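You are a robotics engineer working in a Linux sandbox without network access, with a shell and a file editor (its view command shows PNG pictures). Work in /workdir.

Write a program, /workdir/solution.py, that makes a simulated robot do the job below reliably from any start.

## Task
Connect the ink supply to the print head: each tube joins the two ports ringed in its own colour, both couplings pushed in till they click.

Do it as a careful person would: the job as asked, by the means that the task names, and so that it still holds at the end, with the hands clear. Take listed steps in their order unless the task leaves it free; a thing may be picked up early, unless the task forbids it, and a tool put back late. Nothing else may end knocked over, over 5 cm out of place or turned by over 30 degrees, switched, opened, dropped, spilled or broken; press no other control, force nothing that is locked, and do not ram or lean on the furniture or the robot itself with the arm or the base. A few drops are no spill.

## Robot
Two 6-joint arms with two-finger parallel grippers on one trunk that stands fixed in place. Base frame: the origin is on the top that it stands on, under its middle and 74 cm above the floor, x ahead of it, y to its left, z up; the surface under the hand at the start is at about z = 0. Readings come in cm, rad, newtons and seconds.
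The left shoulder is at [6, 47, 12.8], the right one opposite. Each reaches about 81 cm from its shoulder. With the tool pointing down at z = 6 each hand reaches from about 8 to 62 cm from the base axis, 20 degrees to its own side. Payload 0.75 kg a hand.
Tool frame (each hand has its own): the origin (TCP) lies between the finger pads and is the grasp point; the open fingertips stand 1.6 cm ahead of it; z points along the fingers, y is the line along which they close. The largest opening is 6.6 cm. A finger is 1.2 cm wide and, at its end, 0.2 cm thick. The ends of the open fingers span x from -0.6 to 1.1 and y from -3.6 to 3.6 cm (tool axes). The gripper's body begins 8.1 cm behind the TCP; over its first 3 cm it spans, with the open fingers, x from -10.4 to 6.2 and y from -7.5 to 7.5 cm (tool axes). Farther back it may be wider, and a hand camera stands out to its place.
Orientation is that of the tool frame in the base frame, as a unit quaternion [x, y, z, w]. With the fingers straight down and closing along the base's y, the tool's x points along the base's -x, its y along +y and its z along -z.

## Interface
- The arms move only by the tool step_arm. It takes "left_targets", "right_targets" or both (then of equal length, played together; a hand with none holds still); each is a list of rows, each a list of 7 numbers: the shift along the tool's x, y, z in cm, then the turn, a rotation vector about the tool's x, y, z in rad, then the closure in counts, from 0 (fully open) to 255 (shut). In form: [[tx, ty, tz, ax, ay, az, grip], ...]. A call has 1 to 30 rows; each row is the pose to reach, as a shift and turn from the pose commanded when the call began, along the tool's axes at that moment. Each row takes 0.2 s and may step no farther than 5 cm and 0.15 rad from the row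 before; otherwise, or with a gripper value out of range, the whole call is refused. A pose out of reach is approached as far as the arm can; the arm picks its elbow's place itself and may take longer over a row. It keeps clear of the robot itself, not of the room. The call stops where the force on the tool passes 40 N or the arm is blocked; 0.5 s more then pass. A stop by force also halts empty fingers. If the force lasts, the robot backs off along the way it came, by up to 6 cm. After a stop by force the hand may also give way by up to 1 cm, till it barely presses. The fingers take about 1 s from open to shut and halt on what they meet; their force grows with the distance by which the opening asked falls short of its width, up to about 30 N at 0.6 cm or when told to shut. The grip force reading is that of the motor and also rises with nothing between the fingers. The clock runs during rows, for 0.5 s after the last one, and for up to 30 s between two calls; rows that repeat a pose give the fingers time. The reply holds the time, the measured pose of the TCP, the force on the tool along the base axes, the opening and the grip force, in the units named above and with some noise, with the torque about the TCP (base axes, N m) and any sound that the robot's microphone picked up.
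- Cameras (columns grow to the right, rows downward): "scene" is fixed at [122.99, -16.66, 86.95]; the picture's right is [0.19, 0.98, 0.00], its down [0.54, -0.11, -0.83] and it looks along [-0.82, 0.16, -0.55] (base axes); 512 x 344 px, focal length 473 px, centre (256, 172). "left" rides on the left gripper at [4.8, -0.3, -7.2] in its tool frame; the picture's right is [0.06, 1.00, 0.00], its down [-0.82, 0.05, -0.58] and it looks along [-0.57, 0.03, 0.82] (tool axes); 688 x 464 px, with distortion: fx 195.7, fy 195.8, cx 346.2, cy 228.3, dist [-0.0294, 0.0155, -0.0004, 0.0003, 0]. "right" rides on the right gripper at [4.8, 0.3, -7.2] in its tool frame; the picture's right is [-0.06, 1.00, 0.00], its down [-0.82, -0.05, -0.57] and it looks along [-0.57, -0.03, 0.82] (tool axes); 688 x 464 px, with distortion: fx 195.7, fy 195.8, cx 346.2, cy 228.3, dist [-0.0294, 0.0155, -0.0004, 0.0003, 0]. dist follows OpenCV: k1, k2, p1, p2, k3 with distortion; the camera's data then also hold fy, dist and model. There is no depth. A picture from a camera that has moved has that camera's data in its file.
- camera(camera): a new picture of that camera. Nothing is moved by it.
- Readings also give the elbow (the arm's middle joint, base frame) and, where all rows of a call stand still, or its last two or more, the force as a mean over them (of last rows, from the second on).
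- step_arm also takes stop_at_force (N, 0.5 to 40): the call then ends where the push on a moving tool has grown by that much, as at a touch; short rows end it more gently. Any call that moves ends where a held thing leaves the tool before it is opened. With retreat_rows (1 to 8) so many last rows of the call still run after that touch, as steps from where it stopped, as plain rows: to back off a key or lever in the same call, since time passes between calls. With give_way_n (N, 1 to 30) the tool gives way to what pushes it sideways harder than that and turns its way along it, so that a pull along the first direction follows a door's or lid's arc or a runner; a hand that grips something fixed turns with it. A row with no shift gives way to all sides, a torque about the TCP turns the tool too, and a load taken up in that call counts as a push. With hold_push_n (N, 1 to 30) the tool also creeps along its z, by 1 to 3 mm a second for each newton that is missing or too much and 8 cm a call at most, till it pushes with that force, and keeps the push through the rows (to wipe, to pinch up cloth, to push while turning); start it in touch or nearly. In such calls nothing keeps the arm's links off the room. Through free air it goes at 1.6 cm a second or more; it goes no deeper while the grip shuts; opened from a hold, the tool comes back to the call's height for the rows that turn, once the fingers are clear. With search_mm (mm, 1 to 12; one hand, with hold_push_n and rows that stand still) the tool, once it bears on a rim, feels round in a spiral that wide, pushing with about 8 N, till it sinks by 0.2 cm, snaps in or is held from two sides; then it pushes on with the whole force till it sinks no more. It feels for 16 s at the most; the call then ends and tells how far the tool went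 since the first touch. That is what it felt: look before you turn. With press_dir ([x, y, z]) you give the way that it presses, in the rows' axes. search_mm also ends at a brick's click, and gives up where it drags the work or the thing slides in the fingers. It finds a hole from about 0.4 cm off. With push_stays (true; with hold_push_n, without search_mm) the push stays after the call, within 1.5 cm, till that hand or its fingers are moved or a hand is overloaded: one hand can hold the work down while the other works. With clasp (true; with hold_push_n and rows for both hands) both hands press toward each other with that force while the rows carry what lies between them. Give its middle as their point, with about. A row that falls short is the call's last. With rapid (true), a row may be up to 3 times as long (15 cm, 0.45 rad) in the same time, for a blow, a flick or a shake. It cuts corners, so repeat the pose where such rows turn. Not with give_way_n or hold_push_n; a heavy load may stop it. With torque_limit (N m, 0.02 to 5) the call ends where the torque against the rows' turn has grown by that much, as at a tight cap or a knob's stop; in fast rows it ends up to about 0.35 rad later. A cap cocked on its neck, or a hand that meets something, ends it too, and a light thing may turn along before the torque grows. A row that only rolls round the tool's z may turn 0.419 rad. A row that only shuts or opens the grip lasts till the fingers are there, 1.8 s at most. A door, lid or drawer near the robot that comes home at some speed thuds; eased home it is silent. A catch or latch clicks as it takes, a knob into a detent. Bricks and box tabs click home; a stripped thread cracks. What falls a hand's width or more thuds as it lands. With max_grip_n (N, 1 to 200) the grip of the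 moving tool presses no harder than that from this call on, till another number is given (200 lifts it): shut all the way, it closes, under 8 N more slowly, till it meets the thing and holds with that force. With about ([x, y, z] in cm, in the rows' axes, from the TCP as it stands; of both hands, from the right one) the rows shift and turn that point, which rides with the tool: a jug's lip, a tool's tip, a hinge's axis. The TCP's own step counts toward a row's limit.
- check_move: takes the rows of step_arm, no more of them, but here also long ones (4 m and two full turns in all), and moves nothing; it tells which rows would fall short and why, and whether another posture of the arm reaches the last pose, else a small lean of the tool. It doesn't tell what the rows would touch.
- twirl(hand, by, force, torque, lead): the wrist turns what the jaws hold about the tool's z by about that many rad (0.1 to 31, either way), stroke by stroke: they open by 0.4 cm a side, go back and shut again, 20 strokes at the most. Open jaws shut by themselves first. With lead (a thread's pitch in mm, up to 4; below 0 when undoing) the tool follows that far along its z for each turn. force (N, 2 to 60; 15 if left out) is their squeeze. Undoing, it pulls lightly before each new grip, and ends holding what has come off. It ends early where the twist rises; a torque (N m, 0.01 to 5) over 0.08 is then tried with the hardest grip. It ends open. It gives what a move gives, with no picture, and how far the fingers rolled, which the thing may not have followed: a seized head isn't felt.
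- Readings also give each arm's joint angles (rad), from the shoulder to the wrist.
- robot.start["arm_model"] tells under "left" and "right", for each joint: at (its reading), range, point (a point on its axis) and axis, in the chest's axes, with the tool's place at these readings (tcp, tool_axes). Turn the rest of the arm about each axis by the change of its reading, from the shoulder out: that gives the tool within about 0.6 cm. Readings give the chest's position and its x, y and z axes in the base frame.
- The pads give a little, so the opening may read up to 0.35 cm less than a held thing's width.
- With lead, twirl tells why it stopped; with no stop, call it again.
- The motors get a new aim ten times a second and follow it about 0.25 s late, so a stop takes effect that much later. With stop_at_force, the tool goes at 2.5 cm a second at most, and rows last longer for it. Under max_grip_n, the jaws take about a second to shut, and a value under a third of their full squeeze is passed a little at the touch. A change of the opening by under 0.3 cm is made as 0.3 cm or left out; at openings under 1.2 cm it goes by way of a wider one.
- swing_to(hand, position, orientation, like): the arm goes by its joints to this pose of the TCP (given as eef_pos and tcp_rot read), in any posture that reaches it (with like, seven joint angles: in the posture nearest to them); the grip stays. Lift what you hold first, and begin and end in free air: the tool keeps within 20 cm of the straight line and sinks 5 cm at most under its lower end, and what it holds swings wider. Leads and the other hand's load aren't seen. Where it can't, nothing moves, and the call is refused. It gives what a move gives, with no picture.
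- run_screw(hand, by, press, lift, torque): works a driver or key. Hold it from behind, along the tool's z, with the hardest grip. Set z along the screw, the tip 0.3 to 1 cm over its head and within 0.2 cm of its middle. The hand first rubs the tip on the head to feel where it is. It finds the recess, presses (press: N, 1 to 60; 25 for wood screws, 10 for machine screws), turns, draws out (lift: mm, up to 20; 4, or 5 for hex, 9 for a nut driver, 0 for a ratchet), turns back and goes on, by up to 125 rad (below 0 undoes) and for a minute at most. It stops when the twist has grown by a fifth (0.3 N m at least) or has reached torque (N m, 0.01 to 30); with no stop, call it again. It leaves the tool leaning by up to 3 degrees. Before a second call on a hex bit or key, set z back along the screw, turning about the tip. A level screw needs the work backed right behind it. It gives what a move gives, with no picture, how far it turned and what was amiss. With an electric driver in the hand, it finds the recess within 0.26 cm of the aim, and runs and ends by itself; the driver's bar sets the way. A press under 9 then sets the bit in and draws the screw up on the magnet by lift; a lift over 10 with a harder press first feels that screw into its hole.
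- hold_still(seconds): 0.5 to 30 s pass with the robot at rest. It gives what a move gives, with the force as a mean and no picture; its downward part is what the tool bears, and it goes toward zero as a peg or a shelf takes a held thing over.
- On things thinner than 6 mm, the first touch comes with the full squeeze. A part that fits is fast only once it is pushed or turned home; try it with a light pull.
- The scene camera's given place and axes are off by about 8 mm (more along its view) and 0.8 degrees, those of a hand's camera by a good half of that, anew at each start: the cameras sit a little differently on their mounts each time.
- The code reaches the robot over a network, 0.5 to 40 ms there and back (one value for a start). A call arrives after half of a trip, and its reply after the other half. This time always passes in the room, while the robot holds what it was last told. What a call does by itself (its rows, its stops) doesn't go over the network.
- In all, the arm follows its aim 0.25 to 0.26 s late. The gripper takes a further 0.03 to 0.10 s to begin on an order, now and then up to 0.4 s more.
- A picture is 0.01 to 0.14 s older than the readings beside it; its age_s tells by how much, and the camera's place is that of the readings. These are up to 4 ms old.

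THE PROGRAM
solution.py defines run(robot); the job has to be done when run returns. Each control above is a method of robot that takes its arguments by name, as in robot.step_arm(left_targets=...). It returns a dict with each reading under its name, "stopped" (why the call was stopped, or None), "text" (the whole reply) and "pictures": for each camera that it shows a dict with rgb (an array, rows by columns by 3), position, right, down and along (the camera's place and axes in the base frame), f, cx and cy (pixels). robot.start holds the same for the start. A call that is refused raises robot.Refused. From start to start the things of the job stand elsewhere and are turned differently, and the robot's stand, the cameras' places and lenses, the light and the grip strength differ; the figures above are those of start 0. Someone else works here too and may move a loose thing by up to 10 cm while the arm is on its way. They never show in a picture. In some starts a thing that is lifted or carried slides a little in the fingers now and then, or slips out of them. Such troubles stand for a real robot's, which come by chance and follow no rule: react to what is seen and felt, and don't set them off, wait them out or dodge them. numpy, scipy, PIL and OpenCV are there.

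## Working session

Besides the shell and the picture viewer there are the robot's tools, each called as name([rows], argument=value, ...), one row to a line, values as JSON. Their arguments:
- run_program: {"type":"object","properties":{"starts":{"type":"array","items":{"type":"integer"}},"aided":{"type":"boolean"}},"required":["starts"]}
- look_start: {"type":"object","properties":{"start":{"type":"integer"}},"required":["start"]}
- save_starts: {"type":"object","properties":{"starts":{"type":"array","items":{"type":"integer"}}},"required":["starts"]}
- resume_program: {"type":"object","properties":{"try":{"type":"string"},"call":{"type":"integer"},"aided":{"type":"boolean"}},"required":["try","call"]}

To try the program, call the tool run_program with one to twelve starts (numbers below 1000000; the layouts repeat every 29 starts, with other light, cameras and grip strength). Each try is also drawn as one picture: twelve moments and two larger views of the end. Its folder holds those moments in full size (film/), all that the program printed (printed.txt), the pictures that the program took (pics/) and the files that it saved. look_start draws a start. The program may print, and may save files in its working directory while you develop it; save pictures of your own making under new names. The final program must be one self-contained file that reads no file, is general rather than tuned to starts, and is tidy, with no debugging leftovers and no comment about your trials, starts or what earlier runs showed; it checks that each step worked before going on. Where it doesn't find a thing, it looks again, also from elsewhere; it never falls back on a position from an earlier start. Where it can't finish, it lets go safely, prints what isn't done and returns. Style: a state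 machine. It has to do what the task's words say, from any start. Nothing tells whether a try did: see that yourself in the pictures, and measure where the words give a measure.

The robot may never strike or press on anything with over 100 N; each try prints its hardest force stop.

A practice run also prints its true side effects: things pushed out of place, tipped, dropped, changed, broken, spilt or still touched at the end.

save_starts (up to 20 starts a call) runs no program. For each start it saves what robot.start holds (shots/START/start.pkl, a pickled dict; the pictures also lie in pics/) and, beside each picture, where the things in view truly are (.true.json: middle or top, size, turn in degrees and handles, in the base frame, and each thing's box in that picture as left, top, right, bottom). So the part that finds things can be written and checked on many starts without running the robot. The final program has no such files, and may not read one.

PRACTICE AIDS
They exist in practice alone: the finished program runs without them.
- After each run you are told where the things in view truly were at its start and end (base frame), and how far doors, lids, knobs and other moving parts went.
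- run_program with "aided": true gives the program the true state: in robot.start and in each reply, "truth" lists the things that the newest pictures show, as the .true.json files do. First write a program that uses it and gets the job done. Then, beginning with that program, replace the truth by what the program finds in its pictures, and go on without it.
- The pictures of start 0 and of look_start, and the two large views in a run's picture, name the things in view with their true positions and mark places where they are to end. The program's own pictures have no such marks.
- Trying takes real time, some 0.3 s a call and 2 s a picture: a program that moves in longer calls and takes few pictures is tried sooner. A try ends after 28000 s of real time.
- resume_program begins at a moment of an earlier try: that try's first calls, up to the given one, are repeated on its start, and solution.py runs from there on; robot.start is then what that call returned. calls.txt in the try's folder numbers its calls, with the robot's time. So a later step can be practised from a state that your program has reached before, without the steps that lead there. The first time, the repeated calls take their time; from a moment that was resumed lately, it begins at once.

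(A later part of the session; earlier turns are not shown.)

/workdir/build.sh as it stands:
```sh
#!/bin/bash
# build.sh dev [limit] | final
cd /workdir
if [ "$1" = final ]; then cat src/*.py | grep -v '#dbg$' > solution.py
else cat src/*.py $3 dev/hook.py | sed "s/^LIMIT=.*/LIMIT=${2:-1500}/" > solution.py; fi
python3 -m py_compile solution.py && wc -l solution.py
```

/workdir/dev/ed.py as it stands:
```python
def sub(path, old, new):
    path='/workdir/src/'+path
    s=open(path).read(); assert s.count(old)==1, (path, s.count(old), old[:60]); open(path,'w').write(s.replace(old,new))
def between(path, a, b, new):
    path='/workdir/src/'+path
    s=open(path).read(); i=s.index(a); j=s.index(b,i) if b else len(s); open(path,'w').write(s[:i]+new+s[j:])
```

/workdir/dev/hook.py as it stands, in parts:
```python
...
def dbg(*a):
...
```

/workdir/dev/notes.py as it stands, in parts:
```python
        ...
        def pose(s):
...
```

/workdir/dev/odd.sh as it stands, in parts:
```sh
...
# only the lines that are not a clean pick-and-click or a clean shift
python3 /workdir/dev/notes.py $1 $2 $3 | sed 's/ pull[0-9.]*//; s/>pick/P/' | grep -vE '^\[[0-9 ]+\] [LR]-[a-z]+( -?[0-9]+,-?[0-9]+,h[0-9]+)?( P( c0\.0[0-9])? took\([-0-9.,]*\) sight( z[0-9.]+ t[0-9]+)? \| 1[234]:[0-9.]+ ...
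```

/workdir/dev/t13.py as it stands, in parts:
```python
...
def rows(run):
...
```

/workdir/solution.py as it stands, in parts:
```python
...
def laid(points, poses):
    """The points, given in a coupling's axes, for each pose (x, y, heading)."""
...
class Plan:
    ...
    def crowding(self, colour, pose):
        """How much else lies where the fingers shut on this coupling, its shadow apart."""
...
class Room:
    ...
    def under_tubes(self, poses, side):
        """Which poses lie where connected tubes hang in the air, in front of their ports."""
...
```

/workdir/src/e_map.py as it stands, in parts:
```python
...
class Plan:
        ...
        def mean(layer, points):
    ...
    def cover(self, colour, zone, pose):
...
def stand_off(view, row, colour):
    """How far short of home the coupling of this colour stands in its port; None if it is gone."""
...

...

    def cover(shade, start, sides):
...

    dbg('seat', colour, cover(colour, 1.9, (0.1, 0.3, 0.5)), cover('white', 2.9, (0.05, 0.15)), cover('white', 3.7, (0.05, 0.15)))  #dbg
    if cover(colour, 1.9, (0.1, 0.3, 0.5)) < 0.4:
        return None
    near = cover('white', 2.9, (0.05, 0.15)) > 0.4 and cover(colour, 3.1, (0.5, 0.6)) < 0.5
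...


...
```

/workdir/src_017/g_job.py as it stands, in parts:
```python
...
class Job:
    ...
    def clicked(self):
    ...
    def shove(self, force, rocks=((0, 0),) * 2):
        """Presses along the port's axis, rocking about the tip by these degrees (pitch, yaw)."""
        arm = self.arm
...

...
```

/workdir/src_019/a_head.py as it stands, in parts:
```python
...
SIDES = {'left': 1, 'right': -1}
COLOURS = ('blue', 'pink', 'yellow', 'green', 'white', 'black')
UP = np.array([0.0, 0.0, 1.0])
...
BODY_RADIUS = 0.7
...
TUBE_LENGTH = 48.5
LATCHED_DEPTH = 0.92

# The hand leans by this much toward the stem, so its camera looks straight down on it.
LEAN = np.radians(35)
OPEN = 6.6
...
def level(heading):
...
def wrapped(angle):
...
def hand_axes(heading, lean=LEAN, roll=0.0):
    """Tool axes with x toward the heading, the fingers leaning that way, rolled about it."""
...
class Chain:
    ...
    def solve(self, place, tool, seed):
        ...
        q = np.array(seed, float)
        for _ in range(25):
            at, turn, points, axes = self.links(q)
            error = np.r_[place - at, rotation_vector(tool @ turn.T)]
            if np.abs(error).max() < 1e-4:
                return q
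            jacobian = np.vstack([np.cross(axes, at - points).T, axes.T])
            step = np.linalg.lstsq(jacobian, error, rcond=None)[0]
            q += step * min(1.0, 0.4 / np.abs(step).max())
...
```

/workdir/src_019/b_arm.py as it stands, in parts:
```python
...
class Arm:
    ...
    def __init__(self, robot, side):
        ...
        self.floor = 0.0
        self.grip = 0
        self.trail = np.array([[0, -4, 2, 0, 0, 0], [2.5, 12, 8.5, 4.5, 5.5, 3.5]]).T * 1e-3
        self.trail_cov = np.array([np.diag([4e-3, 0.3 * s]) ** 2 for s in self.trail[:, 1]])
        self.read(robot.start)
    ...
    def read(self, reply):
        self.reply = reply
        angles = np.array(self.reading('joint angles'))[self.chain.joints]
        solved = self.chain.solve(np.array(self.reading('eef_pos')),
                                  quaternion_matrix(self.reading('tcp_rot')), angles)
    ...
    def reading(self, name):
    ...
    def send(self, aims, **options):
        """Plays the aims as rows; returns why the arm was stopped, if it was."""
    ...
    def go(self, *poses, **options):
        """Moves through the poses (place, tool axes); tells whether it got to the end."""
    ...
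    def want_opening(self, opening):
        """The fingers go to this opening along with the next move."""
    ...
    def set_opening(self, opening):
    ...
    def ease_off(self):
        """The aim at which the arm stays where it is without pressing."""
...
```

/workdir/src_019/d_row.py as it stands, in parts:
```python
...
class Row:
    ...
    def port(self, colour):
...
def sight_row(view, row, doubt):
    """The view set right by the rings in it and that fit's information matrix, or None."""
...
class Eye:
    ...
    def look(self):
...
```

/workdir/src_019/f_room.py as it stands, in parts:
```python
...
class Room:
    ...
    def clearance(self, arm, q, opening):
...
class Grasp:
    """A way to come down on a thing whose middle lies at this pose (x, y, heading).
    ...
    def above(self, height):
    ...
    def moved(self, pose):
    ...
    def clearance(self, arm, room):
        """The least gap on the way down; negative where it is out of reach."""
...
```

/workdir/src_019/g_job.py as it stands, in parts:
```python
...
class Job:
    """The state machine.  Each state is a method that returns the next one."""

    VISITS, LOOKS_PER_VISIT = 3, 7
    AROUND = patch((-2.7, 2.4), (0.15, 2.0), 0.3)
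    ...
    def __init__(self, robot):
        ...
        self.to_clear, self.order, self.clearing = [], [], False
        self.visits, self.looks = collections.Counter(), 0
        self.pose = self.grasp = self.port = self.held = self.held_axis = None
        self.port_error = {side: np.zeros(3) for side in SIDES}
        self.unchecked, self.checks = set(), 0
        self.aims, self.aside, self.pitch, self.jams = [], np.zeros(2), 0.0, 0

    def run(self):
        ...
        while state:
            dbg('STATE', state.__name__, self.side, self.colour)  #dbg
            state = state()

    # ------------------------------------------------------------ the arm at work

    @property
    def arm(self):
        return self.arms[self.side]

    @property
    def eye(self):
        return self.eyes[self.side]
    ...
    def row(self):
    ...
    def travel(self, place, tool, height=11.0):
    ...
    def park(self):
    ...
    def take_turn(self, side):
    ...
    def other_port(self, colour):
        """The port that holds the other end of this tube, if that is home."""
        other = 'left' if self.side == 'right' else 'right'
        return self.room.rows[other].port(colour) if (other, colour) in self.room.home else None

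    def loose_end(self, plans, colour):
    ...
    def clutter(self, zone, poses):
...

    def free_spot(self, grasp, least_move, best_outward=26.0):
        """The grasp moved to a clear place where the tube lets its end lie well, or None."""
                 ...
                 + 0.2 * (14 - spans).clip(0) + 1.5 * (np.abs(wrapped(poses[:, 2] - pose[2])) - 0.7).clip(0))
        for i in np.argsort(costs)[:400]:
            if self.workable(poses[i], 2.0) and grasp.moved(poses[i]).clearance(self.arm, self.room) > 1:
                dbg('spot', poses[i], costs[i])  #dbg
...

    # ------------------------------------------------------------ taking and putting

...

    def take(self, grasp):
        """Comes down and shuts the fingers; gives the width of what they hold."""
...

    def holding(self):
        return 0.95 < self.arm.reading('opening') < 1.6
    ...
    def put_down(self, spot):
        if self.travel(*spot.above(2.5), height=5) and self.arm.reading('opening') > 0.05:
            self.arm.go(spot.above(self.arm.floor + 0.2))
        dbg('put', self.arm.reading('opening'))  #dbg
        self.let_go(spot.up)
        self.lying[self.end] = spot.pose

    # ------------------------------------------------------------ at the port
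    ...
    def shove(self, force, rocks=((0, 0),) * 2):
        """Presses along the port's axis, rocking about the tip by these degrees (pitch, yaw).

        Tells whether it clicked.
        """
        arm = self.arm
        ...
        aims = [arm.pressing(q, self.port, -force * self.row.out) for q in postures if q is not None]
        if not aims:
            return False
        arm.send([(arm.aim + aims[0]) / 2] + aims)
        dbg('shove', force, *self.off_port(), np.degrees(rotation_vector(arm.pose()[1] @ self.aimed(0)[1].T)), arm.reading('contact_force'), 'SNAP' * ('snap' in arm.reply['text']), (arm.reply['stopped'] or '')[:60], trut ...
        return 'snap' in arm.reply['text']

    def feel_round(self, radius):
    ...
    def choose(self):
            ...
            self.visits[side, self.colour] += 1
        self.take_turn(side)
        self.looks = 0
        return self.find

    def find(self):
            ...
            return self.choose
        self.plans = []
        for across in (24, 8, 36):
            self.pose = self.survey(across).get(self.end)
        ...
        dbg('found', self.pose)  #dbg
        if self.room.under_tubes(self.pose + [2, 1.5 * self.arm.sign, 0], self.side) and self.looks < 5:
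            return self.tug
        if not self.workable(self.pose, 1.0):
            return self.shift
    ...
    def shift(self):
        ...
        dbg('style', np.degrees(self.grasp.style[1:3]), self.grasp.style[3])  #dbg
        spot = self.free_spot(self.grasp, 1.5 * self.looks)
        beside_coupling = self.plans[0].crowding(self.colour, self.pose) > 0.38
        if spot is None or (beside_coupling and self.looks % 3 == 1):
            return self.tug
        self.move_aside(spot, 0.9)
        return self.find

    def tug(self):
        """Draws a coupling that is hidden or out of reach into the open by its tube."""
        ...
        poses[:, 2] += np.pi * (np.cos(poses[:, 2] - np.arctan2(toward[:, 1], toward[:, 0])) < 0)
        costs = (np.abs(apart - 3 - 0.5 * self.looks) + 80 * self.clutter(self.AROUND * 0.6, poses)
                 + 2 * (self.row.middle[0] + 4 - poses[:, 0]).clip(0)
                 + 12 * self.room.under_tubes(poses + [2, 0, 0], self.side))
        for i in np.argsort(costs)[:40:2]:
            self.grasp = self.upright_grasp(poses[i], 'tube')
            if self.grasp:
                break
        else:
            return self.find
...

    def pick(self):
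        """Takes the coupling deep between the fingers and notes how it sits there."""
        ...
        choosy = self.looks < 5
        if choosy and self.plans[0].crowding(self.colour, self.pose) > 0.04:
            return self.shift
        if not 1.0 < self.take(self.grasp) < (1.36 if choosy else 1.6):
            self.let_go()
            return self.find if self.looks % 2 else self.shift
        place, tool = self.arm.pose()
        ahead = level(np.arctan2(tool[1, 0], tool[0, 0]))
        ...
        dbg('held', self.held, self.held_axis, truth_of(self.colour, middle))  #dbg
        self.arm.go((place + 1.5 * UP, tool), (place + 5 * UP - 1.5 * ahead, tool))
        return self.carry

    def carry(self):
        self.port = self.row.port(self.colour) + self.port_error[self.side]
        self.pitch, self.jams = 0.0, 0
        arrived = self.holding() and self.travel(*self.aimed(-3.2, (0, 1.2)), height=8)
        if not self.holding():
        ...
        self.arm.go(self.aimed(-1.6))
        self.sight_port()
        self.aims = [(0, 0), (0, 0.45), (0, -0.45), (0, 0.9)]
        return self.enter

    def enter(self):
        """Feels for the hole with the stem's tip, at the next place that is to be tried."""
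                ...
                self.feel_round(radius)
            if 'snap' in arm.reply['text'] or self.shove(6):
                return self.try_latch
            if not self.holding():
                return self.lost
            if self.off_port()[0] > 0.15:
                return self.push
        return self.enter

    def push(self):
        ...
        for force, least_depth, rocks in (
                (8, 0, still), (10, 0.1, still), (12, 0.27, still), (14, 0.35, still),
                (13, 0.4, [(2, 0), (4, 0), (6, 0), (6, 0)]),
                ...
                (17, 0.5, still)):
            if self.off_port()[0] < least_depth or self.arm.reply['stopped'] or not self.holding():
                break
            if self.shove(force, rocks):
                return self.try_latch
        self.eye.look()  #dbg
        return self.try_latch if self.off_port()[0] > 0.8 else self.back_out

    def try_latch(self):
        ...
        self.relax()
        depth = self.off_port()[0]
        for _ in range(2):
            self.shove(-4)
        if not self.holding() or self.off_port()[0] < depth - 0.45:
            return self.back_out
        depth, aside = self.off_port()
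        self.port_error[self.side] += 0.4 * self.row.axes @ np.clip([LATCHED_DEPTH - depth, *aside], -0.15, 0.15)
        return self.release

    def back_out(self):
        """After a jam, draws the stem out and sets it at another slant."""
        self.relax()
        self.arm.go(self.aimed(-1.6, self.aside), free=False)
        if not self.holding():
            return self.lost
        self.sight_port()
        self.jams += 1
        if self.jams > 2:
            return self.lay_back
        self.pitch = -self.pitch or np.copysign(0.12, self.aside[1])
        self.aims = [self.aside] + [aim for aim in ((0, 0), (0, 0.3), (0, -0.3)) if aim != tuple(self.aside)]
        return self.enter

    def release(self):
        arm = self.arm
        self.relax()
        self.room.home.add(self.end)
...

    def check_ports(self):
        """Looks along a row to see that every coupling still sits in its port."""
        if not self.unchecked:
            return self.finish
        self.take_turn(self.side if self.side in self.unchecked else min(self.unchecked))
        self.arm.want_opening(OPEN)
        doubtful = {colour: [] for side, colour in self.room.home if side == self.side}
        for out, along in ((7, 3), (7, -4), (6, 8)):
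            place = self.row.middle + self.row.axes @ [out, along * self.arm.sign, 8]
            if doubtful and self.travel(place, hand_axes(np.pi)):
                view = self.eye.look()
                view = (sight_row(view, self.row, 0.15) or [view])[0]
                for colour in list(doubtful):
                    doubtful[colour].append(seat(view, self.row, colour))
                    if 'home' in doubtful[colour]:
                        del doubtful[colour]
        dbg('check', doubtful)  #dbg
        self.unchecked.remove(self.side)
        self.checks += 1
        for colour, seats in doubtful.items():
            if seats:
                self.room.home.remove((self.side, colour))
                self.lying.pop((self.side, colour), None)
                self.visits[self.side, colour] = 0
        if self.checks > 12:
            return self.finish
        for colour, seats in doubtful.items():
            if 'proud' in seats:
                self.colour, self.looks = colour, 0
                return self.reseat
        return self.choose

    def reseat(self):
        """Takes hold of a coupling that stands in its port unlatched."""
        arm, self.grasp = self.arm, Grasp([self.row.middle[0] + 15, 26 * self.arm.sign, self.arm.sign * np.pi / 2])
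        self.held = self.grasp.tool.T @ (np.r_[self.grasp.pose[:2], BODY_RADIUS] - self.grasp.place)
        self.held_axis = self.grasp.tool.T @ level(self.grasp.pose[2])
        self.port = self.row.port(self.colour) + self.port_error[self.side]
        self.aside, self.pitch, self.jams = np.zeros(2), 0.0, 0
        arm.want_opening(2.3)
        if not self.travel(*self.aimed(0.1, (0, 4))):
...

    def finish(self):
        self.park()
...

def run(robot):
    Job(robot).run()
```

```bash
cd /workdir; cat > /tmp/e2.py <<'E'
import sys; sys.path.insert(0,'/workdir/dev')
from ed import *
sub('e_map.py','''    if cover(colour, 1.9, (0.1, 0.3, 0.5)) < 0.4:
''','''    if cover(colour, 1.9, (0.1, 0.3, 0.5)) < 0.25:
''')
between('g_job.py','    def check_ports(self):','    def finish(self):','''    def check_ports(self):
        """Looks along a row to see that every coupling still sits all the way in its port."""
        if not self.unchecked:
            return self.finish
        self.take_turn(self.side if self.side in self.unchecked else min(self.unchecked))
        self.arm.want_opening(OPEN)
        gaps = {colour: [] for side, colour in self.room.home if side == self.side}
        for out, along in ((7, 3), (7, -4), (6, 8)):
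            place = self.row.middle + self.row.axes @ [out, along * self.arm.sign, 8]
            sighting = gaps and self.travel(place, hand_axes(np.pi)) and sight_row(self.eye.look(), self.row, 0.15)
            for colour in list(gaps) if sighting else ():
                gap = stand_off(sighting[0], self.row, colour)
                gaps[colour] += [gap] * (gap is not None)
                if gaps[colour] and np.mean(gaps[colour]) < 0.12:
                    del gaps[colour]
        dbg('check', gaps)  #dbg
        for self.colour, seen in gaps.items():
            self.gap = np.median(seen) if seen else 0.3
            if self.reseats[self.end] < (3 if seen else 1):
                return self.reseat
            if seen:
                self.room.home.remove(self.end)
                self.visits[self.end] = self.VISITS
        self.unchecked.remove(self.side)
        return self.check_ports

    def reseat(self):
        """Feels for a coupling that was not seen to be home, to push it in again."""
        arm, depth = self.arm, LATCHED_DEPTH - self.gap
        self.reseats[self.end] += 1
        self.grasp = Grasp([self.row.middle[0] + 15, 26 * arm.sign, arm.sign * np.pi / 2])
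        self.held = self.grasp.tool.T @ (np.r_[self.grasp.pose[:2], BODY_RADIUS] - self.grasp.place)
        self.held_axis = self.grasp.tool.T @ level(self.grasp.pose[2])
        self.port = self.row.port(self.colour) + self.port_error[self.side]
        self.aside, self.pitch, self.jams, self.looks = np.zeros(2), 0.0, 0, 0
        arm.want_opening(2.3)
        if not self.travel(*self.aimed(depth, (0, 4))):
            return self.check_ports
        arm.go(self.aimed(depth, (0, 1)), self.aimed(depth))
        self.room.home.remove(self.end)
        self.visits[self.end] = min(self.visits[self.end], self.VISITS - 1)
        self.shut(arm.ease_off())
        return self.push if self.holding() else self.lost

''')
sub('g_job.py',"self.unchecked, self.checks = set(), 0","self.unchecked, self.reseats, self.gap = set(), collections.Counter(), 0.0")
between('g_job.py','    def take(self, grasp):','    def holding(self):','''    def shut(self, aim):
        self.arm.want_opening(0)
        self.arm.send([aim] * 3)
        self.arm.set_opening(0)

    def take(self, grasp):
        """Comes down and shuts the fingers; gives the width that they hold and their height."""
        arm = self.arm
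        arm.want_opening(grasp.opening)
        if grasp.kind == 'shallow':
            arm.go(grasp.above(2.0), grasp.above(arm.floor + 0.4))
            arm.go(grasp.above(arm.floor))
        else:
            height = self.touch_down(grasp)
        if grasp.kind == 'tube':
            # The lower of two slanted fingers has to stay on the table while they shut.
            arm.go(grasp.above(height - 0.15 - grasp.opening / 2 * abs(grasp.tool[2, 1])), free=False)
        self.shut(arm.ease_off() if grasp.kind == 'deep' else arm.aim)
        dbg('took', (arm.pose()[0] - grasp.place)[2] - arm.floor, arm.reading('opening'), arm.reading('grip_force'), arm.pose()[0] - grasp.place)  #dbg
        return arm.reading('opening'), (arm.pose()[0] - grasp.place)[2] - arm.floor

    def lift(self):
        """Lifts what is held, drawing a stem out from under any tube that lies across it."""
        place, tool = self.arm.pose()
        up, back = self.grasp.up, -level(self.grasp.pose[2]) * (self.grasp.kind != 'tube')
        for way in (3.0, 1.5, 0.0):
            if self.grasp.moved(self.grasp.pose + way * back).clearance(self.arm, self.room) > 0.6:
                break
        self.arm.go((place + 0.8 * up, tool), (place + 1.8 * up + 0.8 * way * back, tool),
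                    (place + 5 * up + way * back, tool))

    def move_aside(self, spot, least_width):
        """Takes what lies under the hand and lays it on the spot."""
        if self.take(self.grasp)[0] > least_width:
            self.lift()
            self.put_down(spot)
        else:
            self.let_go(self.grasp.up)

''')
sub('g_job.py',"if self.travel(*spot.above(2.5), height=5) and","if self.travel(*spot.above(2.5), height=6.5) and")
sub('g_job.py','''        if not 1.0 < self.take(self.grasp) < (1.36 if choosy else 1.6):
            self.let_go()
            return self.find if self.looks % 2 else self.shift
''','''        width, height = self.take(self.grasp)
        if not 1.0 < width < 1.6 or (choosy and (width > 1.36 or height > 0.18)):
            self.let_go()
            return self.shift if width > 1.0 or self.looks % 2 == 0 else self.find
''')
sub('g_job.py','''        self.arm.go((place + 1.5 * UP, tool), (place + 5 * UP - 1.5 * ahead, tool))
''','''        self.lift()
''')
sub('g_job.py','''            if self.shove(force, rocks):
                return self.try_latch
        self.eye.look()  #dbg
''','''            if self.shove(force, rocks) or (force > 12 and self.off_port()[0] > 0.85):
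                return self.try_latch
        self.eye.look()  #dbg
''')
sub('g_job.py','''        if not self.holding() or self.off_port()[0] < depth - 0.45:
            return self.back_out
''','''        if not self.holding() or self.off_port()[0] < depth - 0.45:
            self.jams += 2
            return self.back_out
''')
sub('g_job.py','''        self.sight_port()
        self.jams += 1
        if self.jams > 2:
            return self.lay_back
''','''        self.jams += 1
        if self.jams > 2:
            return self.lay_back
        self.sight_port()
''')
sub('g_job.py','''        for i in np.argsort(costs)[:40:2]:
            self.grasp = self.upright_grasp(poses[i], 'tube')
            if self.grasp:
                break
''','''        for _ in range(25):
            i = costs.argmin()
            self.grasp = self.upright_grasp(poses[i], 'tube')
            if self.grasp:
                break
            costs[np.linalg.norm(poses[:, :2] - poses[i, :2], axis=1) < 0.9] = np.inf
''')
sub('g_job.py','''        for i in np.argsort(costs)[:400]:
''','''        far_end = self.lying.get((self.other_side, self.colour))
        if port is None and far_end is not None:
            reach = max(TUBE_LENGTH + 4, np.linalg.norm((pose - far_end)[:2])) + max(-self.outward(far_end) - 24, 0)
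            costs += 0.25 * (np.linalg.norm((poses - far_end)[:, :2], axis=1) - reach).clip(0)
        for i in np.argsort(costs)[:400]:
''')
sub('g_job.py','''        other = 'left' if self.side == 'right' else 'right'
        return self.room.rows[other].port(colour) if (other, colour) in self.room.home else None
''','''        home = (self.other_side, colour) in self.room.home
        return self.room.rows[self.other_side].port(colour) if home else None
''')
sub('g_job.py','''    @property
    def end(self):''','''    @property
    def other_side(self):
        return 'left' if self.side == 'right' else 'right'

    @property
    def end(self):''')
sub('g_job.py','''            dbg('STATE', state.__name__, self.side, self.colour)  #dbg
            state = state()
''','''            dbg('STATE', state.__name__, self.side, self.colour)  #dbg
            try:
                state = state()
            except self.arm.robot.Refused as refusal:
                print(f'A move was refused: {refusal}')
                state = self.give_up if state != self.give_up else None
        for side, colour in itertools.product(SIDES, COLOURS):
            if (side, colour) not in self.room.home:
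                print(f'Not done: the {colour} tube is not connected on the {side}.')
''')
between('g_job.py','    def finish(self):','def run(robot):','''    def give_up(self):
        if self.holding():
            self.lay_back()
        self.let_go()
        return self.finish()

    def finish(self):
        self.park()


''')
E
python3 /tmp/e2.py; grep -n "far_end" src/g_job.py; cat dev/odd.sh; cat dev/notes.py | head -60
```

```text
215:        far_end = self.lying.get((self.other_side, self.colour))
216:        if port is None and far_end is not None:
217:            reach = max(TUBE_LENGTH + 4, np.linalg.norm((pose - far_end)[:2])) + max(-self.outward(far_end) - 24, 0)
218:            costs += 0.25 * (np.linalg.norm((poses - far_end)[:, :2], axis=1) - reach).clip(0)
#!/bin/bash
# only the lines that are not a clean pick-and-click or a clean shift
python3 /workdir/dev/notes.py $1 $2 $3 | sed 's/ pull[0-9.]*//; s/>pick/P/' | grep -vE '^\[[0-9 ]+\] [LR]-[a-z]+( -?[0-9]+,-?[0-9]+,h[0-9]+)?( P( c0\.0[0-9])? took\([-0-9.,]*\) sight( z[0-9.]+ t[0-9]+)? \| 1[234]:[0-9.]+\* OK|( P c[0-9.]+)? >shift( c[0-9.]+)?( \[[-0-9 ]+\] (True)?)? to [-0-9,h/.]+ took\([-0-9.]*,1\.2[0-9]\))?$'
import sys,re
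# very compact notes: one line per look
def show(run,lo=0,hi=1e9):
    out='';sh=[]
    def flush():
        nonlocal out,sh
        if sh:
            pos=[s for s in sh if s[0]>0];neg=[s for s in sh if s[0]<0]
            if pos: out+=' '+(' '.join('%d:%s%s'%s for s in pos) if not pos[-1][2].startswith('*') or len(pos)>6 else '%d:%s%s'%pos[-1])
            if neg: out+=' pull'+neg[-1][1]
        sh=[]
    for l in open(f'/workdir/runs/{run}/notes.txt'):
        m=re.match(r'\[(\d+) (\d+)\] (.*)',l)
        if not m: continue
        n,t,x=int(m[1]),int(m[2]),re.sub(r'\[ +','[',re.sub(r' +',' ',m[3])).replace(' ]',']')
        if not lo<=t<=hi: continue
        w=x.split()
        def pose(s):
            v=[float(a) for a in re.search(r'\[([^]]*)\]',s)[1].split()];return '%.0f,%.0f,h%.0f'%(v[0],v[1],v[2]*57.3)
        if w[0]=='STATE':
            if w[1] not in('push','try_latch'): flush()
            if w[1]=='find': out+=f'\n[{n} {t}] {w[2][0].upper()}-{w[3]}'
            elif w[1]=='enter': out+=' |'
            elif w[1] not in('choose','push','try_latch','release','carry','calibrate','make_order','feel_table'): out+=' >'+w[1]
        elif w[0]=='found': out+=' '+pose(x)
        elif w[0]=='spot': out+=' to '+pose(x)+'/'+w[-1][:3]
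        elif w[0]=='tug': out+=' at '+pose(x)
        elif w[0]=='style': out+=('' if x.startswith('style [0. 0.]') else ' '+x[6:].replace('False','').replace('.',''))
        elif w[0]=='close': out+=(' c'+w[-1] if float(w[-1])>0.02 else '')
        elif w[0]=='took': out+=f' took({w[1]},{w[2]})'
        elif w[0]=='put': out+='' if float(w[1])>0.05 else ' DROPPED'
        elif w[0]=='shove': sh.append((int(w[1]),w[2],('*' if 'SNAP' in x else '')+('!' if 'stopped' in x else '')))
        elif w[0]=='sight':
            k=re.search(r'T \[([^]]*)\] (\d+)',x); out+=' sight'+(' z%s t%s'%(k[1].split()[2],k[2]) if k else '')
        elif w[0]=='round': flush();out+=' o'+w[2]
        elif w[0]=='seat': pass
        elif w[0]=='HOME': out+=' OK'
        elif w[0] in('near','edge','row','order','touch','held','calib'): pass
        else: out+=' {'+x[:60]+'}'
    flush();print(out)
for r in sys.argv[1].split(','):
    print('=====',r,end=''); show(r,*map(float,sys.argv[2:]))
```

```bash
cd /workdir; cat > /tmp/e3.py <<'E'
import sys; sys.path.insert(0,'/workdir/dev')
from ed import *
between('g_job.py',"        for self.colour, seen in gaps.items():","        self.unchecked.remove(self.side)",'''        for colour, seen in gaps.items():
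            self.colour, self.gap = colour, np.median(seen) if seen else 0.3
            if seen or self.end not in self.felt:
                if self.reseats[self.end] < self.RESEATS:
                    return self.reseat
                self.room.home.remove(self.end)
                self.visits[self.end] = self.VISITS
''')
sub('g_job.py',"self.unchecked, self.reseats, self.gap = set(), collections.Counter(), 0.0","self.unchecked, self.felt, self.reseats, self.gap = set(), set(), collections.Counter(), 0.0")
sub('g_job.py',"VISITS, LOOKS_PER_VISIT = 3, 7","VISITS, LOOKS_PER_VISIT, RESEATS = 3, 7, 4")
sub('g_job.py','''        self.shut(arm.ease_off())
        return self.push''','''        self.felt.add(self.end)
        self.shut(arm.ease_off())
        return self.push''')
sub('g_job.py','''        self.plans = []
        for across in (24, 8, 36):''','''        self.plans, self.felt = [], set()
        for across in (24, 8, 36):''')
sub('g_job.py',"self.off_port()[0] > 0.85):","self.off_port()[0] > 0.78):")
sub('g_job.py','''        return self.try_latch if self.off_port()[0] > 0.8 else self.back_out
''','''        return self.back_out
''')
E
python3 /tmp/e3.py; cat > dev/x_sab.py <<'E'


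_mo = Job.make_order
def _make_order(self):
    s = _mo(self); self.order = self.order[:2]; self.to_clear = [e for e in self.to_clear if e[1] in self.order]; self.n = 0; self.sab=set(); return s
Job.make_order = _make_order
_push = Job.push
def push(self):
    if self.end not in self.sab:
        self.sab.add(self.end); self.n += 1
        if self.n == 1:
            self.shove(7); return self.release
        if self.n == 2:
            s = _push(self); d0 = self.off_port()[0]
            for f in (-6, -6.5, -7, -7.3, -7.6, -8, -8.5, -9):
                self.shove(f)
                if self.off_port()[0] < d0 - 0.15: break
            return self.release
        if self.n == 4:
            self.relax(); self.arm.go(self.aimed(-2.0)); return self.release
    return _push(self)
Job.push = push
E
./build.sh dev 900 dev/x_sab.py
```

```text
1652 solution.py
```

run_program(starts=[1,5,2], aided=true)

```text
start 1: the program ran to its end; ended at 602 s after 475 calls; force stops 0; side effects: none; picture: runs/021_start1/film.png
truly, at the start (base frame, cm): yellow ink tube middle [42.8, 3.1, 0.3]; yellow coupling middle [43.6, -23.2, 0.7], turned -178.0 degrees; yellow coupling middle [42.1, 29.4, 0.7], turned 2.0 degrees; black ink tube middle [39.9, -4.7, 0.3]; black coupling middle [40.4, -31.0, 0.7], turned -179.0 degrees; black coupling middle [39.5, 21.6, 0.7], turned 1.0 degrees; green ink tube middle [32.8, 10.1, 0.3]; green coupling middle [33.1, -16.1, 0.7], turned -179.0 degrees; green coupling middle [32.5, 36.4, 0.7], turned -178.0 degrees; pink ink tube middle [25.6, -5.5, 0.4]; pink coupling middle [31.5, -30.3, 0.7], turned -3.0 degrees; pink coupling middle [17.1, 19.1, 0.7], turned -171.0 degrees; white ink tube middle [28.8, 3.2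, 0.5]; white coupling middle [24.1, -20.7, 0.7], turned 140.0 degrees; white coupling middle [19.1, 25.7, 0.7], turned 45.0 degrees; blue ink tube middle [22.8, 6.4, 0.3]
truly, at the end (base frame, cm): yellow ink tube middle [42.8, 3.1, 0.3]; yellow coupling middle [43.6, -23.2, 0.7], turned -178.0 degrees; yellow coupling middle [42.1, 29.4, 0.7], turned 2.0 degrees; black ink tube middle [40.0, -4.7, 0.3]; black coupling middle [40.4, -31.0, 0.7], turned -179.0 degrees; black coupling middle [39.5, 21.6, 0.7], turned 2.0 degrees; green ink tube middle [34.1, 10.0, 0.3]; green coupling middle [33.1, -16.2, 0.7], turned 174.0 degrees; green coupling middle [32.5, 36.1, 0.7], turned -176.0 degrees; pink ink tube middle [26.7, -4.5, 0.4]; pink coupling middle [31.7, -30.1, 0.7], turned 4.0 degrees; pink coupling middle [17.2, 19.8, 0.7], turned -155.0 degrees; white ink tube middle [29.9, 1.4, 1.8]; white coupling middle [17.2, -9.8, 4.0], turned -92.0 degrees; white coupling middle [17.2, 13.1, 4.0], turned -99.0 degrees; blue ink tube middle [26.4, -4.9, 1.0]
Not done: the blue tube is not connected on the left.
Not done: the pink tube is not connected on the left.
Not done: the yellow tube is not connected on the left.
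Not done: the green tube is not connected on the left.
Not done: the black tube is not connected on the left.
Not done: the pink tube is not connected on the right.
Not done: the yellow tube is not connected on the right.
Not done: the green tube is not connected on the right.
Not done: the black tube is not connected on the right.
calls 475 sim 601.5 real 887 cpu 30

start 5: the program ran to its end; ended at 453 s after 359 calls; force stops 0; side effects: none; picture: runs/021_start5/film.png
truly, at the start (base frame, cm): yellow ink tube middle [40.2, 4.8, 0.3]; yellow coupling middle [42.0, -21.4, 0.7], turned -175.0 degrees; yellow coupling middle [38.6, 31.0, 0.7], turned 2.0 degrees; black ink tube middle [37.5, -4.5, 0.4]; black coupling middle [34.5, -30.6, 0.7], turned -5.0 degrees; black coupling middle [40.4, 21.6, 0.7], turned 128.0 degrees; green ink tube middle [33.2, 5.0, 0.3]; green coupling middle [33.9, -21.2, 0.7], turned -177.0 degrees; green coupling middle [36.1, 30.9, 0.7], turned 165.0 degrees; pink ink tube middle [37.6, -2.5, 0.4]; pink coupling middle [41.8, -28.4, 0.7], turned 5.0 degrees; pink coupling middle [35.3, 23.5, 0.7], turned 176.0 degrees; white ink tube middle [30.1, 16.8, 0.3]; white coupling middle [31.9, -9.2, 0.7], turned 14.0 degrees; white coupling middle [31.8, 42.9, 0.7], turned -5.0 degrees; blue ink tube middle [26.5, 7.8, 0.3]
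truly, at the end (base frame, cm): yellow ink tube middle [40.2, 4.8, 0.3]; yellow coupling middle [42.0, -21.4, 0.7], turned -174.0 degrees; yellow coupling middle [38.6, 31.0, 0.7], turned 2.0 degrees; black ink tube middle [37.5, -4.5, 0.4]; black coupling middle [34.5, -30.6, 0.7], turned -6.0 degrees; black coupling middle [40.5, 21.6, 0.8], turned 108.0 degrees; green ink tube middle [35.4, 5.4, 0.3]; green coupling middle [34.0, -20.7, 0.7], turned 173.0 degrees; green coupling middle [35.8, 31.5, 0.7], turned 170.0 degrees; pink ink tube middle [38.1, -2.5, 0.4]; pink coupling middle [42.0, -28.4, 0.7], turned -171.0 degrees; pink coupling middle [35.8, 23.7, 0.7], turned 3.0 degrees; white ink tube middle [29.9, 2.2, 2.0]; white coupling middle [17.3, -9.7, 4.1], turned 70.0 degrees; white coupling middle [17.2, 13.1, 4.0], turned -56.0 degrees; blue ink tube middle [25.4, -3.3, 1.7]
Not done: the pink tube is not connected on the left.
Not done: the yellow tube is not connected on the left.
Not done: the green tube is not connected on the left.
Not done: the black tube is not connected on the left.
Not done: the pink tube is not connected on the right.
Not done: the yellow tube is not connected on the right.
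Not done: the green tube is not connected on the right.
Not done: the black tube is not connected on the right.
calls 359 sim 453.0 real 691 cpu 14

start 2: the program ran to its end; ended at 689 s after 516 calls; force stops 0; side effects: none; picture: runs/021_start2/film.png
truly, at the start (base frame, cm): yellow ink tube middle [37.3, 11.7, 0.3]; yellow coupling middle [46.9, -12.6, 0.7], turned 20.0 degrees; yellow coupling middle [32.4, 37.0, 0.7], turned 178.0 degrees; black ink tube middle [39.7, 5.8, 0.4]; black coupling middle [37.6, -20.2, 0.7], turned 180.0 degrees; black coupling middle [39.3, 31.8, 0.7], turned 13.0 degrees; green ink tube middle [37.6, 2.1, 0.3]; green coupling middle [41.2, -22.7, 0.7], turned 167.0 degrees; green coupling middle [33.7, 26.9, 0.7], turned 50.0 degrees; pink ink tube middle [25.2, -7.9, 0.4]; pink coupling middle [30.2, -33.6, 0.7], turned 8.0 degrees; pink coupling middle [17.5, 17.1, 0.7], turned -158.0 degrees; white ink tube middle [25.4, 9.9, 0.4]; white coupling middle [23.9, -16.1, 0.7], turned 152.0 degrees; white coupling middle [24.0, 36.2, 0.7], turned 3.0 degrees; blue ink tube middle [21.4, 0.5, 0.3]
truly, at the end (base frame, cm): yellow ink tube middle [37.6, 11.4, 0.3]; yellow coupling middle [47.2, -13.0, 0.7], turned 157.0 degrees; yellow coupling middle [32.1, 36.7, 0.7], turned -2.0 degrees; black ink tube middle [38.3, 5.8, 0.4]; black coupling middle [37.4, -20.3, 0.7], turned 174.0 degrees; black coupling middle [38.7, 31.8, 0.7], turned -10.0 degrees; green ink tube middle [38.1, 2.1, 0.3]; green coupling middle [41.6, -23.4, 0.7], turned 173.0 degrees; green coupling middle [33.1, 27.6, 0.7], turned 10.0 degrees; pink ink tube middle [29.5, -5.1, 1.6]; pink coupling middle [17.3,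 -18.7, 4.0], turned 96.0 degrees; pink coupling middle [17.2, 5.5, 4.0], turned 90.0 degrees; white ink tube middle [31.5, 10.3, 0.4]; white coupling middle [27.6, -13.9, 0.7], turned -34.0 degrees; white coupling middle [24.4, 34.9, 0.7], turned -158.0 degrees; blue ink tube middle [25.3, -3.2, 1.7]
Not done: the yellow tube is not connected on the left.
Not done: the green tube is not connected on the left.
Not done: the white tube is not connected on the left.
Not done: the black tube is not connected on the left.
Not done: the yellow tube is not connected on the right.
Not done: the green tube is not connected on the right.
Not done: the white tube is not connected on the right.
Not done: the black tube is not connected on the right.
calls 516 sim 689.0 real 1107 cpu 21
```

```bash
cd /workdir; python3 dev/notes.py 021_start1,021_start5,021_start2 | cut -c1-420
```

```text
===== 021_start1 >_make_order
[58 79] R-white 24,-21,h237
[62 84] R-blue 17,-19,h262 >shift >tug at 18,-14,h252 to 28,-25,h-74/1.0 took(-0.52,0.29)
[78 106] R-blue 30,-30,h287
[83 115] L-blue 26,23,h92
[87 119] L-white 19,27,h128 >shift [15 24]  to 28,28,h96/0.6 took(0.03,1.26)
[102 138] L-white 27,28,h114
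[106 143] L-blue 25,23,h91 >pick took(0.01,1.25) sight | 6:0.18 7:0.26 OK
[131 175] R-blue 30,-30,h278 >pick took(-0.20,1.26) sight | 12:0.96* pull0.79 OK
[158 209] R-white 24,-20,h226 >tug at 32,-10,h243 c0.11 to 37,-14,h-97/0.2 took(-0.01,0.22)
[174 229] R-white 30,-26,h240 >pick c0.15 >shift c0.17 to 35,-26,h-103/0.2 took(-0.00,1.26)
[191 252] R-white 35,-26,h258 >pick took(-0.12,1.25) sight z3.7 t90 | 14:0.89* pull0.87 OK
[222 292] L-white 27,28,h119 >pick took(-0.06,1.26) sight z4.0 t89 | 6:0.08 o0.17 6:0.21 OK >check_ports {check {'blue': [np.float64(1.0749999999999997), np.float64(0} >reseat >lost
[261 335] L-blue 18,18,h148 >shift >tug at 27,9,h126
[267 342] L-blue 17,18,h148 >shift >tug at 27,9,h126
[273 350] L-blue 17,18,h148 >shift >tug at 27,9,h126
[279 358] L-blue 17,18,h148 >shift >tug at 27,9,h126
[285 366] L-blue 17,18,h148 >shift >tug at 27,9,h126
[291 374] L-blue 17,18,h148 >shift >tug at 27,9,h126
[297 382] L-blue 17,18,h148 >shift >tug at 27,9,h126
[303 390] L-blue
[303 390] L-blue 17,18,h148 >shift >tug at 27,9,h126
[309 398] L-blue 17,18,h148 >shift >tug at 27,9,h126
[315 406] L-blue 17,18,h148 >shift >tug at 27,9,h126
[321 414] L-blue 17,18,h148 >shift >tug at 27,9,h126
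[327 423] L-blue 17,18,h148 >shift >tug at 27,9,h126
[333 431] L-blue 17,18,h148 >shift >tug at 27,9,h126
[339 439] L-blue 17,18,h148 >shift >tug at 27,9,h126
[345 447] L-blue
[345 447] L-blue 18,18,h148 >shift >tug at 27,9,h126
[351 455] L-blue 17,18,h148 >shift >tug at 27,9,h126
[357 463] L-blue 17,18,h148 >shift >tug at 27,9,h126
[363 471] L-blue 17,18,h148 >shift >tug at 27,9,h126
[369 479] L-blue 17,18,h148 >shift >tug at 27,9,h126
[375 488] L-blue 17,18,h148 >shift >tug at 27,9,h126
[381 496] L-blue 17,18,h148 >shift >tug at 27,9,h126
[387 504] L-blue >check_ports {check {'white': []}} >reseat >lost
[400 518] L-white 20,14,h180 >pick c0.36 >shift c0.36 [15 0]  to 24,25,h139/0.5 took(0.19,1.26)
[417 538] L-white 24,25,h141 >pick took(-0.00,1.25) sight z4.0 t90 | 12:0.93* pull0.83 OK >check_ports {check {}} >check_ports {check {'blue': [np.float64(0.1499999999999999), np.float64(0} >reseat 8:0.90 10:0.90 12:0.91 14:0.91 pull0.89 OK >check_ports {check {}} >check_ports {check {}} >check_ports >finish
===== 021_start5Traceback (most recent call last):
  File "/workdir/dev/notes.py", line 42, in <module>
    print('=====',r,end=''); show(r,*map(float,sys.argv[2:]))
                             ~~~~^^^^^^^^^^^^^^^^^^^^^^^^^^^^
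  File "/workdir/dev/notes.py", line 32, in show
    elif w[0]=='shove': sh.append((int(w[1]),w[2],('*' if 'SNAP' in x else '')+('!' if 'stopped' in x else '')))
                                   ~~~^^^^^^
ValueError: invalid literal for int() with base 10: '-6.50'
```

```bash
cd /workdir; sed -i 's/sh.append((int(w\[1\])/sh.append((int(float(w[1]))/' dev/notes.py; sed -i "s/        dbg('check', gaps)  #dbg/        dbg('check', {c: np.round(g, 2) for c, g in gaps.items()})  #dbg/" src/g_job.py; python3 dev/notes.py 021_start5,021_start2 | sed 's/np.float64//g' | cut -c1-420; grep -E "^\[(26[1-9]) " runs/021_start1/notes.txt | cut -c1-150
```

```text
===== 021_start5 >_make_order
[58 79] R-white 33,-10,h285 >shift c0.22 to 32,-27,h-85/0.7 took(0.02,1.25)
[73 102] R-white 32,-27,h276
[77 109] R-blue 27,-19,h272
[81 112] R-blue 27,-19,h272 >pick took(-0.18,1.25) sight | 6:0.26 7:0.49 OK
[106 145] L-blue 27,22,h96 >pick took(-0.04,1.25) sight | 12:0.91* pull0.71 OK
[133 179] L-white 30,25,h90 >pick took(-0.07,1.25) sight z3.9 t90 | 12:0.90* pull0.91 OK
[162 217] R-white 32,-31,h269 >pick c0.08 >shift c0.05 to 27,-28,h-113/0.3 took(0.02,1.25)
[179 240] R-white 27,-28,h248 >pick took(-0.23,1.25) sight z3.7 t90 | 6:0.17 OK >check_ports {check {'white': [], 'blue': [(0.5999999999999999),} >reseat >lost
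[217 285] R-white 21,-13,h197 >tug at 31,-10,h198 to 31,-17,h-142/1.2 took(-0.01,0.27)
[233 305] R-white 22,-23,h221 >tug at 30,-16,h216 to 32,-10,h-153/2.8 took(-0.01,0.23)
[249 326] R-white 24,-15,h207 >tug at 31,-11,h216 to 31,-19,h-128/0.4 took(-0.03,0.23)
[265 346] R-white 23,-22,h217 >tug at 30,-16,h225 to 32,-10,h-152/2.5 took(-0.03,0.23)
[281 367] R-white 24,-15,h203 >pick took(-0.22,1.25) sight z4.1 t87 | 13:0.90* pull0.86 OK >check_ports {check {'blue': [(0.5999999999999999), (0} >reseat 12:1.11* pull1.09 OK >check_ports {check {}} >check_ports {check {'blue': [(0.17499999999999988), (} >reseat 8:1.04 10:1.04 12:1.05 14:1.05 pull1.04 OK >check_ports {check {}} >check_ports {check {}} >check_ports >finish
===== 021_start2 >_make_order
[58 80] R-blue 21,-25,h275 >shift [0 -16]  to 34,-27,h-51/0.5 took(0.04,1.25)
[73 103] R-blue 34,-27,h304
[78 112] L-blue 23,23,h91 >shift c0.06 [0 8]  to 28,25,h73/0.2 took(0.00,1.25)
[93 132] L-blue 28,25,h79
[97 139] L-pink 18,17,h117 >shift >tug at 20,12,h117 to 29,20,h85/0.5 took(-0.10,0.35)
[113 160] L-pink 31,25,h81
[117 166] L-blue 28,25,h78 >pick c0.07 >shift c0.06 to 27,27,h81/0.9 took(-0.10,1.25)
[134 188] L-blue 27,27,h89 >pick took(0.03,1.25) sight | 6:0.19 7:0.34 OK
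[158 222] R-blue 33,-27,h272 >pick took(-0.12,1.25) sight | 12:0.95* pull-0.60 OK
[186 258] R-pink 29,-26,h276 >pick took(-0.22,1.25) sight z3.9 t90 | 12:0.93* pull0.91 OK
[216 297] L-pink 31,27,h76 >pick c0.28 >shift c0.27 to 28,26,h87/0.1 took(0.04,1.25)
[233 320] L-pink 28,26,h88 >pick took(-0.11,1.25) sight z3.7 t89 | 6:0.19 OK >check_ports {check {'pink': [], 'blue': [(0.5499999999999999), } >reseat >lost
[271 368] L-pink 19,10,h178 >tug at 27,10,h180 to 43,6,h-88/5.1 took(-0.02,0.25)
[287 390] L-pink >tug at 39,7,h45 c0.32 to 29,17,h87/1.6 took(0.27,0.28)
[311 426] L-pink 40,21,h17 >pick c0.20 >shift >tug at 30,18,h36 to 43,11,h5/2.0 took(0.00,0.25)
[329 457] L-pink >tug at 44,6,h18 to 29,8,h86/4.3 took(-0.16,0.17)
[354 497] L-pink 40,23,h86 >pick took(0.07,1.25) sight z3.8 t87 | 6:0.18 8:0.36 10:0.42 12:0.45 14:0.47 13:0.70 13:0.89 pull0.87 OK >check_ports {check {'pink': [(0.17499999999999988), (} >reseat 8:0.94* pull0.94 OK >check_ports {check {'blue': [(0.5749999999999998), (0} >reseat 13:1.05* pull0.83 OK >check_ports {check {'blue': [(0.1999999999999999), (0} >reseat 8:0.87 10:0.86 12:0.86 14:0.86 pull0.86 OK >check_ports
[460 618] R-blue 20,-23,h241 >shift [0 -24]  to 27,-25,h-96/0.4 took(-0.10,1.25)
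[475 637] R-blue 27,-25,h255 >pick took(-0.22,1.25) sight | 6:0.12 o0.25 12:0.97* pull0.95 OK >check_ports {check {}} >check_ports {check {}} >check_ports >finish
[261 335] STATE find left blue
[265 339] found [17.53 17.96  2.58]
[265 339] STATE shift left blue
[265 339] STATE tug left blue
[265 339] tug [26.97  8.97  2.2 ] [0. 0.] False
[267 342] close [26.96  9.03  2.2 ] [-0.01  0.06  0.  ] 0.00
[267 342] STATE find left blue
```

```bash
cd /workdir; cat > /tmp/e4.py <<'E'
import sys; sys.path.insert(0,'/workdir/dev')
from ed import *
sub('b_arm.py','''        self.grip = 0
''','''        self.grip = 0
        self.clicked = False
''')
sub('b_arm.py','''        self.reply = reply
''','''        self.reply = reply
        self.clicked |= 'snap' in reply['text']
''')
between('g_job.py','    def free_spot(self','    # ------------------------------------------------------------ taking and putting','''    def overhung(self, zone, pose):
        """Whether the last picture shows a connected tube that hangs over the zone about the pose."""
        return (self.room.under_tubes(pose - [2, 1.5 * self.arm.sign, 0], self.side)
                and any(self.plans[0].cover(colour, zone, pose) > 0.03
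                        for _, colour in self.room.home if colour != self.colour))

    def free_spot(self, grasp, least_move, lead=0.0):
        """The grasp moved so that the coupling, lead ahead of it, lies well in a clear place."""
        pose, now = grasp.pose, grasp.pose[:2] + lead * level(grasp.pose[2])[:2]
        anchor = pose[:2] - 16 * level(pose[2])[:2]
        out, across = np.meshgrid(np.arange(8, 27.5, 0.4), np.arange(6, 40, 1.0))
        spots = np.column_stack([self.row.middle[0] + out.ravel(), self.arm.sign * across.ravel()])
        ends = np.column_stack([spots, np.arctan2(*(spots - anchor).T[::-1])])
        poses = np.column_stack([laid(np.array([[-lead, 0]]), ends)[:, 0], ends[:, 2]])
        spans, moves = (np.linalg.norm(poses[:, :2] - point, axis=1) for point in (anchor, pose[:2]))
        costs = (30 * self.clutter(self.AROUND, ends) + 5 * self.clutter(self.BEHIND, ends)
                 + 0.04 * moves + 0.1 * np.abs(self.outward(ends) - 26)
                 + 0.2 * (14 - spans).clip(0) + 1.5 * (np.abs(wrapped(poses[:, 2] - pose[2])) - 0.7).clip(0))
        fit = (moves >= least_move) & (moves < 24) & ~self.room.under_tubes(ends, self.side)
        port, far_end = self.other_port(self.colour), self.lying.get((self.other_side, self.colour))
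        if port is not None:
            far_end = (port + 5 * self.row.out)[:2]
            fit &= np.linalg.norm(spots - far_end, axis=1) < max(TUBE_LENGTH - 6, np.linalg.norm(now - far_end))
        elif far_end is not None:
            reach = max(TUBE_LENGTH + 4, np.linalg.norm(now - far_end[:2])) + max(-self.outward(far_end) - 24, 0)
            costs += 0.25 * (np.linalg.norm(spots - far_end[:2], axis=1) - reach).clip(0)
        for i in np.flatnonzero(fit)[np.argsort(costs[fit])][:400]:
            if self.workable(ends[i], 2.0) and grasp.moved(poses[i]).clearance(self.arm, self.room) > 1:
                dbg('spot', ends[i], costs[i])  #dbg
                self.lying[self.end] = ends[i]
                return grasp.moved(poses[i])
        return None

''')
sub('g_job.py','''        self.let_go(spot.up)
        self.lying[self.end] = spot.pose
''','''        self.let_go(spot.up)
''')
sub('g_job.py','''        if self.room.under_tubes(self.pose + [2, 1.5 * self.arm.sign, 0], self.side) and self.looks < 5:
            return self.tug
''','')
sub('g_job.py','''        spot = self.free_spot(self.grasp, 1.5 * self.looks)
        beside_coupling = self.plans[0].crowding(self.colour, self.pose) > 0.38
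        if spot is None or (beside_coupling and self.looks % 3 == 1):
            return self.tug
''','''        beside_coupling = self.plans[0].crowding(self.colour, self.pose) > 0.38
        if (beside_coupling and self.looks % 3 == 1) or (self.looks < 5 and self.overhung(self.AROUND, self.pose)):
            return self.tug
        spot = self.free_spot(self.grasp, 1.5 * self.looks)
        if spot is None:
            return self.tug
''')
between('g_job.py',"        costs = (np.abs(apart - 3 - 0.5 * self.looks)","    def pick(self):",'''        costs = (np.abs(apart - 3.5) + 80 * self.clutter(self.AROUND * 0.6, poses)
                 + 2 * (self.row.middle[0] + 4 - poses[:, 0]).clip(0)
                 + 3 * self.room.under_tubes(poses, self.side))
        for spot in self.tugged:
            costs += 6 * (np.linalg.norm(poses[:, :2] - spot, axis=1) < 1.5)
        for _ in range(25):
            i = costs.argmin()
            self.grasp = self.upright_grasp(poses[i], 'tube')
            if self.grasp:
                break
            costs[np.linalg.norm(poses[:, :2] - poses[i, :2], axis=1) < 0.9] = np.inf
        else:
            return self.find
        dbg('tug', self.grasp.pose, np.degrees(self.grasp.style[1:3]), self.grasp.style[3])  #dbg
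        self.tugged.append(poses[i, :2])
        if not self.hover(self.near_stretches) or self.overhung(self.AROUND * 0.7, self.grasp.pose):
            return self.find
        spot = self.free_spot(self.grasp, 5.0, 0.9 * min(apart[i], 10))
        if spot is not None:
            self.move_aside(spot, 0.05)
        return self.find

''')
sub('g_job.py','''        self.take_turn(side)
        self.looks = 0
''','''        self.take_turn(side)
        self.looks, self.tugged = 0, []
''')
sub('g_job.py',"self.visits, self.looks = collections.Counter(), 0","self.visits, self.looks, self.tugged = collections.Counter(), 0, []")
sub('g_job.py','''        if choosy and self.plans[0].crowding(self.colour, self.pose) > 0.04:
            return self.shift
''','''        if choosy and self.overhung(self.AROUND, self.pose):
            return self.tug
        if choosy and self.plans[0].crowding(self.colour, self.pose) > 0.04:
            return self.shift
''')
sub('g_job.py','''        """Presses along the port's axis, rocking about the tip by these degrees (pitch, yaw).

        Tells whether it clicked.
        """''','''        """Presses along the port's axis, rocking about the tip by these degrees (pitch, yaw)."""''')
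sub('g_job.py','''        if not aims:
            return False
        arm.send([(arm.aim + aims[0]) / 2] + aims)
''','''        if aims:
            arm.send([(arm.aim + aims[0]) / 2] + aims)
''')
sub('g_job.py','''        return 'snap' in arm.reply['text']
''','')
sub('g_job.py','''            if 'snap' in arm.reply['text'] or self.shove(6):
                return self.try_latch
            if not self.holding():
                return self.lost
            if self.off_port()[0] > 0.15:
                return self.push
''','''            self.shove(6)
            if not self.holding():
                return self.lost
            if arm.clicked or self.off_port()[0] > 0.15:
                return self.push
''')
between('g_job.py',"            if self.off_port()[0] < least_depth or","    def back_out(self):",'''            depth = self.off_port()[0]
            if self.arm.clicked or self.arm.reply['stopped'] or not self.holding() or not least_depth < depth < 1.3:
                break
            self.shove(force, rocks)
            if self.latched and force > 12:
                return self.release
        if self.arm.clicked:
            return self.release
        # The hand can only get deeper than the port allows if the coupling gives way in the fingers.
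        self.jams += 2 * (self.off_port()[0] > 1.05)
        self.eye.look()  #dbg
        return self.back_out

''')
sub('g_job.py','''(8, 0, still), (10, 0.1, still)''','''(8, -0.2, still), (10, 0.1, still)''')
sub('g_job.py','''        self.relax()
        self.room.home.add(self.end)
''','''        self.relax()
        if self.end not in self.felt:
            depth, aside = self.off_port()
            self.port_error[self.side] += 0.4 * self.row.axes @ np.clip([LATCHED_DEPTH - depth, *aside], -0.15, 0.15)
        self.room.home.add(self.end)
''')
sub('g_job.py','''        self.pitch, self.jams = 0.0, 0
        arrived''','''        self.pitch, self.jams, self.latched, self.arm.clicked = 0.0, 0, False, False
        arrived''')
sub('g_job.py','''        self.aside, self.pitch, self.jams, self.looks = np.zeros(2), 0.0, 0, 0
''','''        self.aside, self.pitch, self.jams, self.looks = np.zeros(2), 0.0, 0, 0
        self.latched, arm.clicked = self.gap < LATCH_PLAY, False
''')
sub('g_job.py','''        self.jams += 1
        if self.jams > 2:''','''        self.jams, self.latched = self.jams + 1, False
        if self.jams > 2:''')
sub('g_job.py',"self.aims, self.aside, self.pitch, self.jams = [], np.zeros(2), 0.0, 0","self.aims, self.aside, self.pitch, self.jams, self.latched = [], np.zeros(2), 0.0, 0, False")
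sub('a_head.py','''LATCHED_DEPTH = 0.92
''','''LATCHED_DEPTH = 0.92
LATCH_PLAY = 0.42
''')
sub('g_job.py','''    def release(self):
''','''    def release(self):
        """Lets go of a coupling that is home."""
''')
E
python3 /tmp/e4.py; grep -n "try_latch\|best_outward" src/*.py; sed -i "s/elif w\[0\]=='close'/elif w[0]=='check': out+=' {'+x[6:90]+'}'\n        elif w[0]=='close'/" dev/notes.py; sed -i 's/self.shove(7); return self.release/self.shove(8); return self.release/' dev/x_sab.py; ./build.sh dev 900 dev/x_sab.py; python3 -m pyflakes solution.py 2>&1 | head
```

```text
1654 solution.py
python3.13: No module named pyflakes
```

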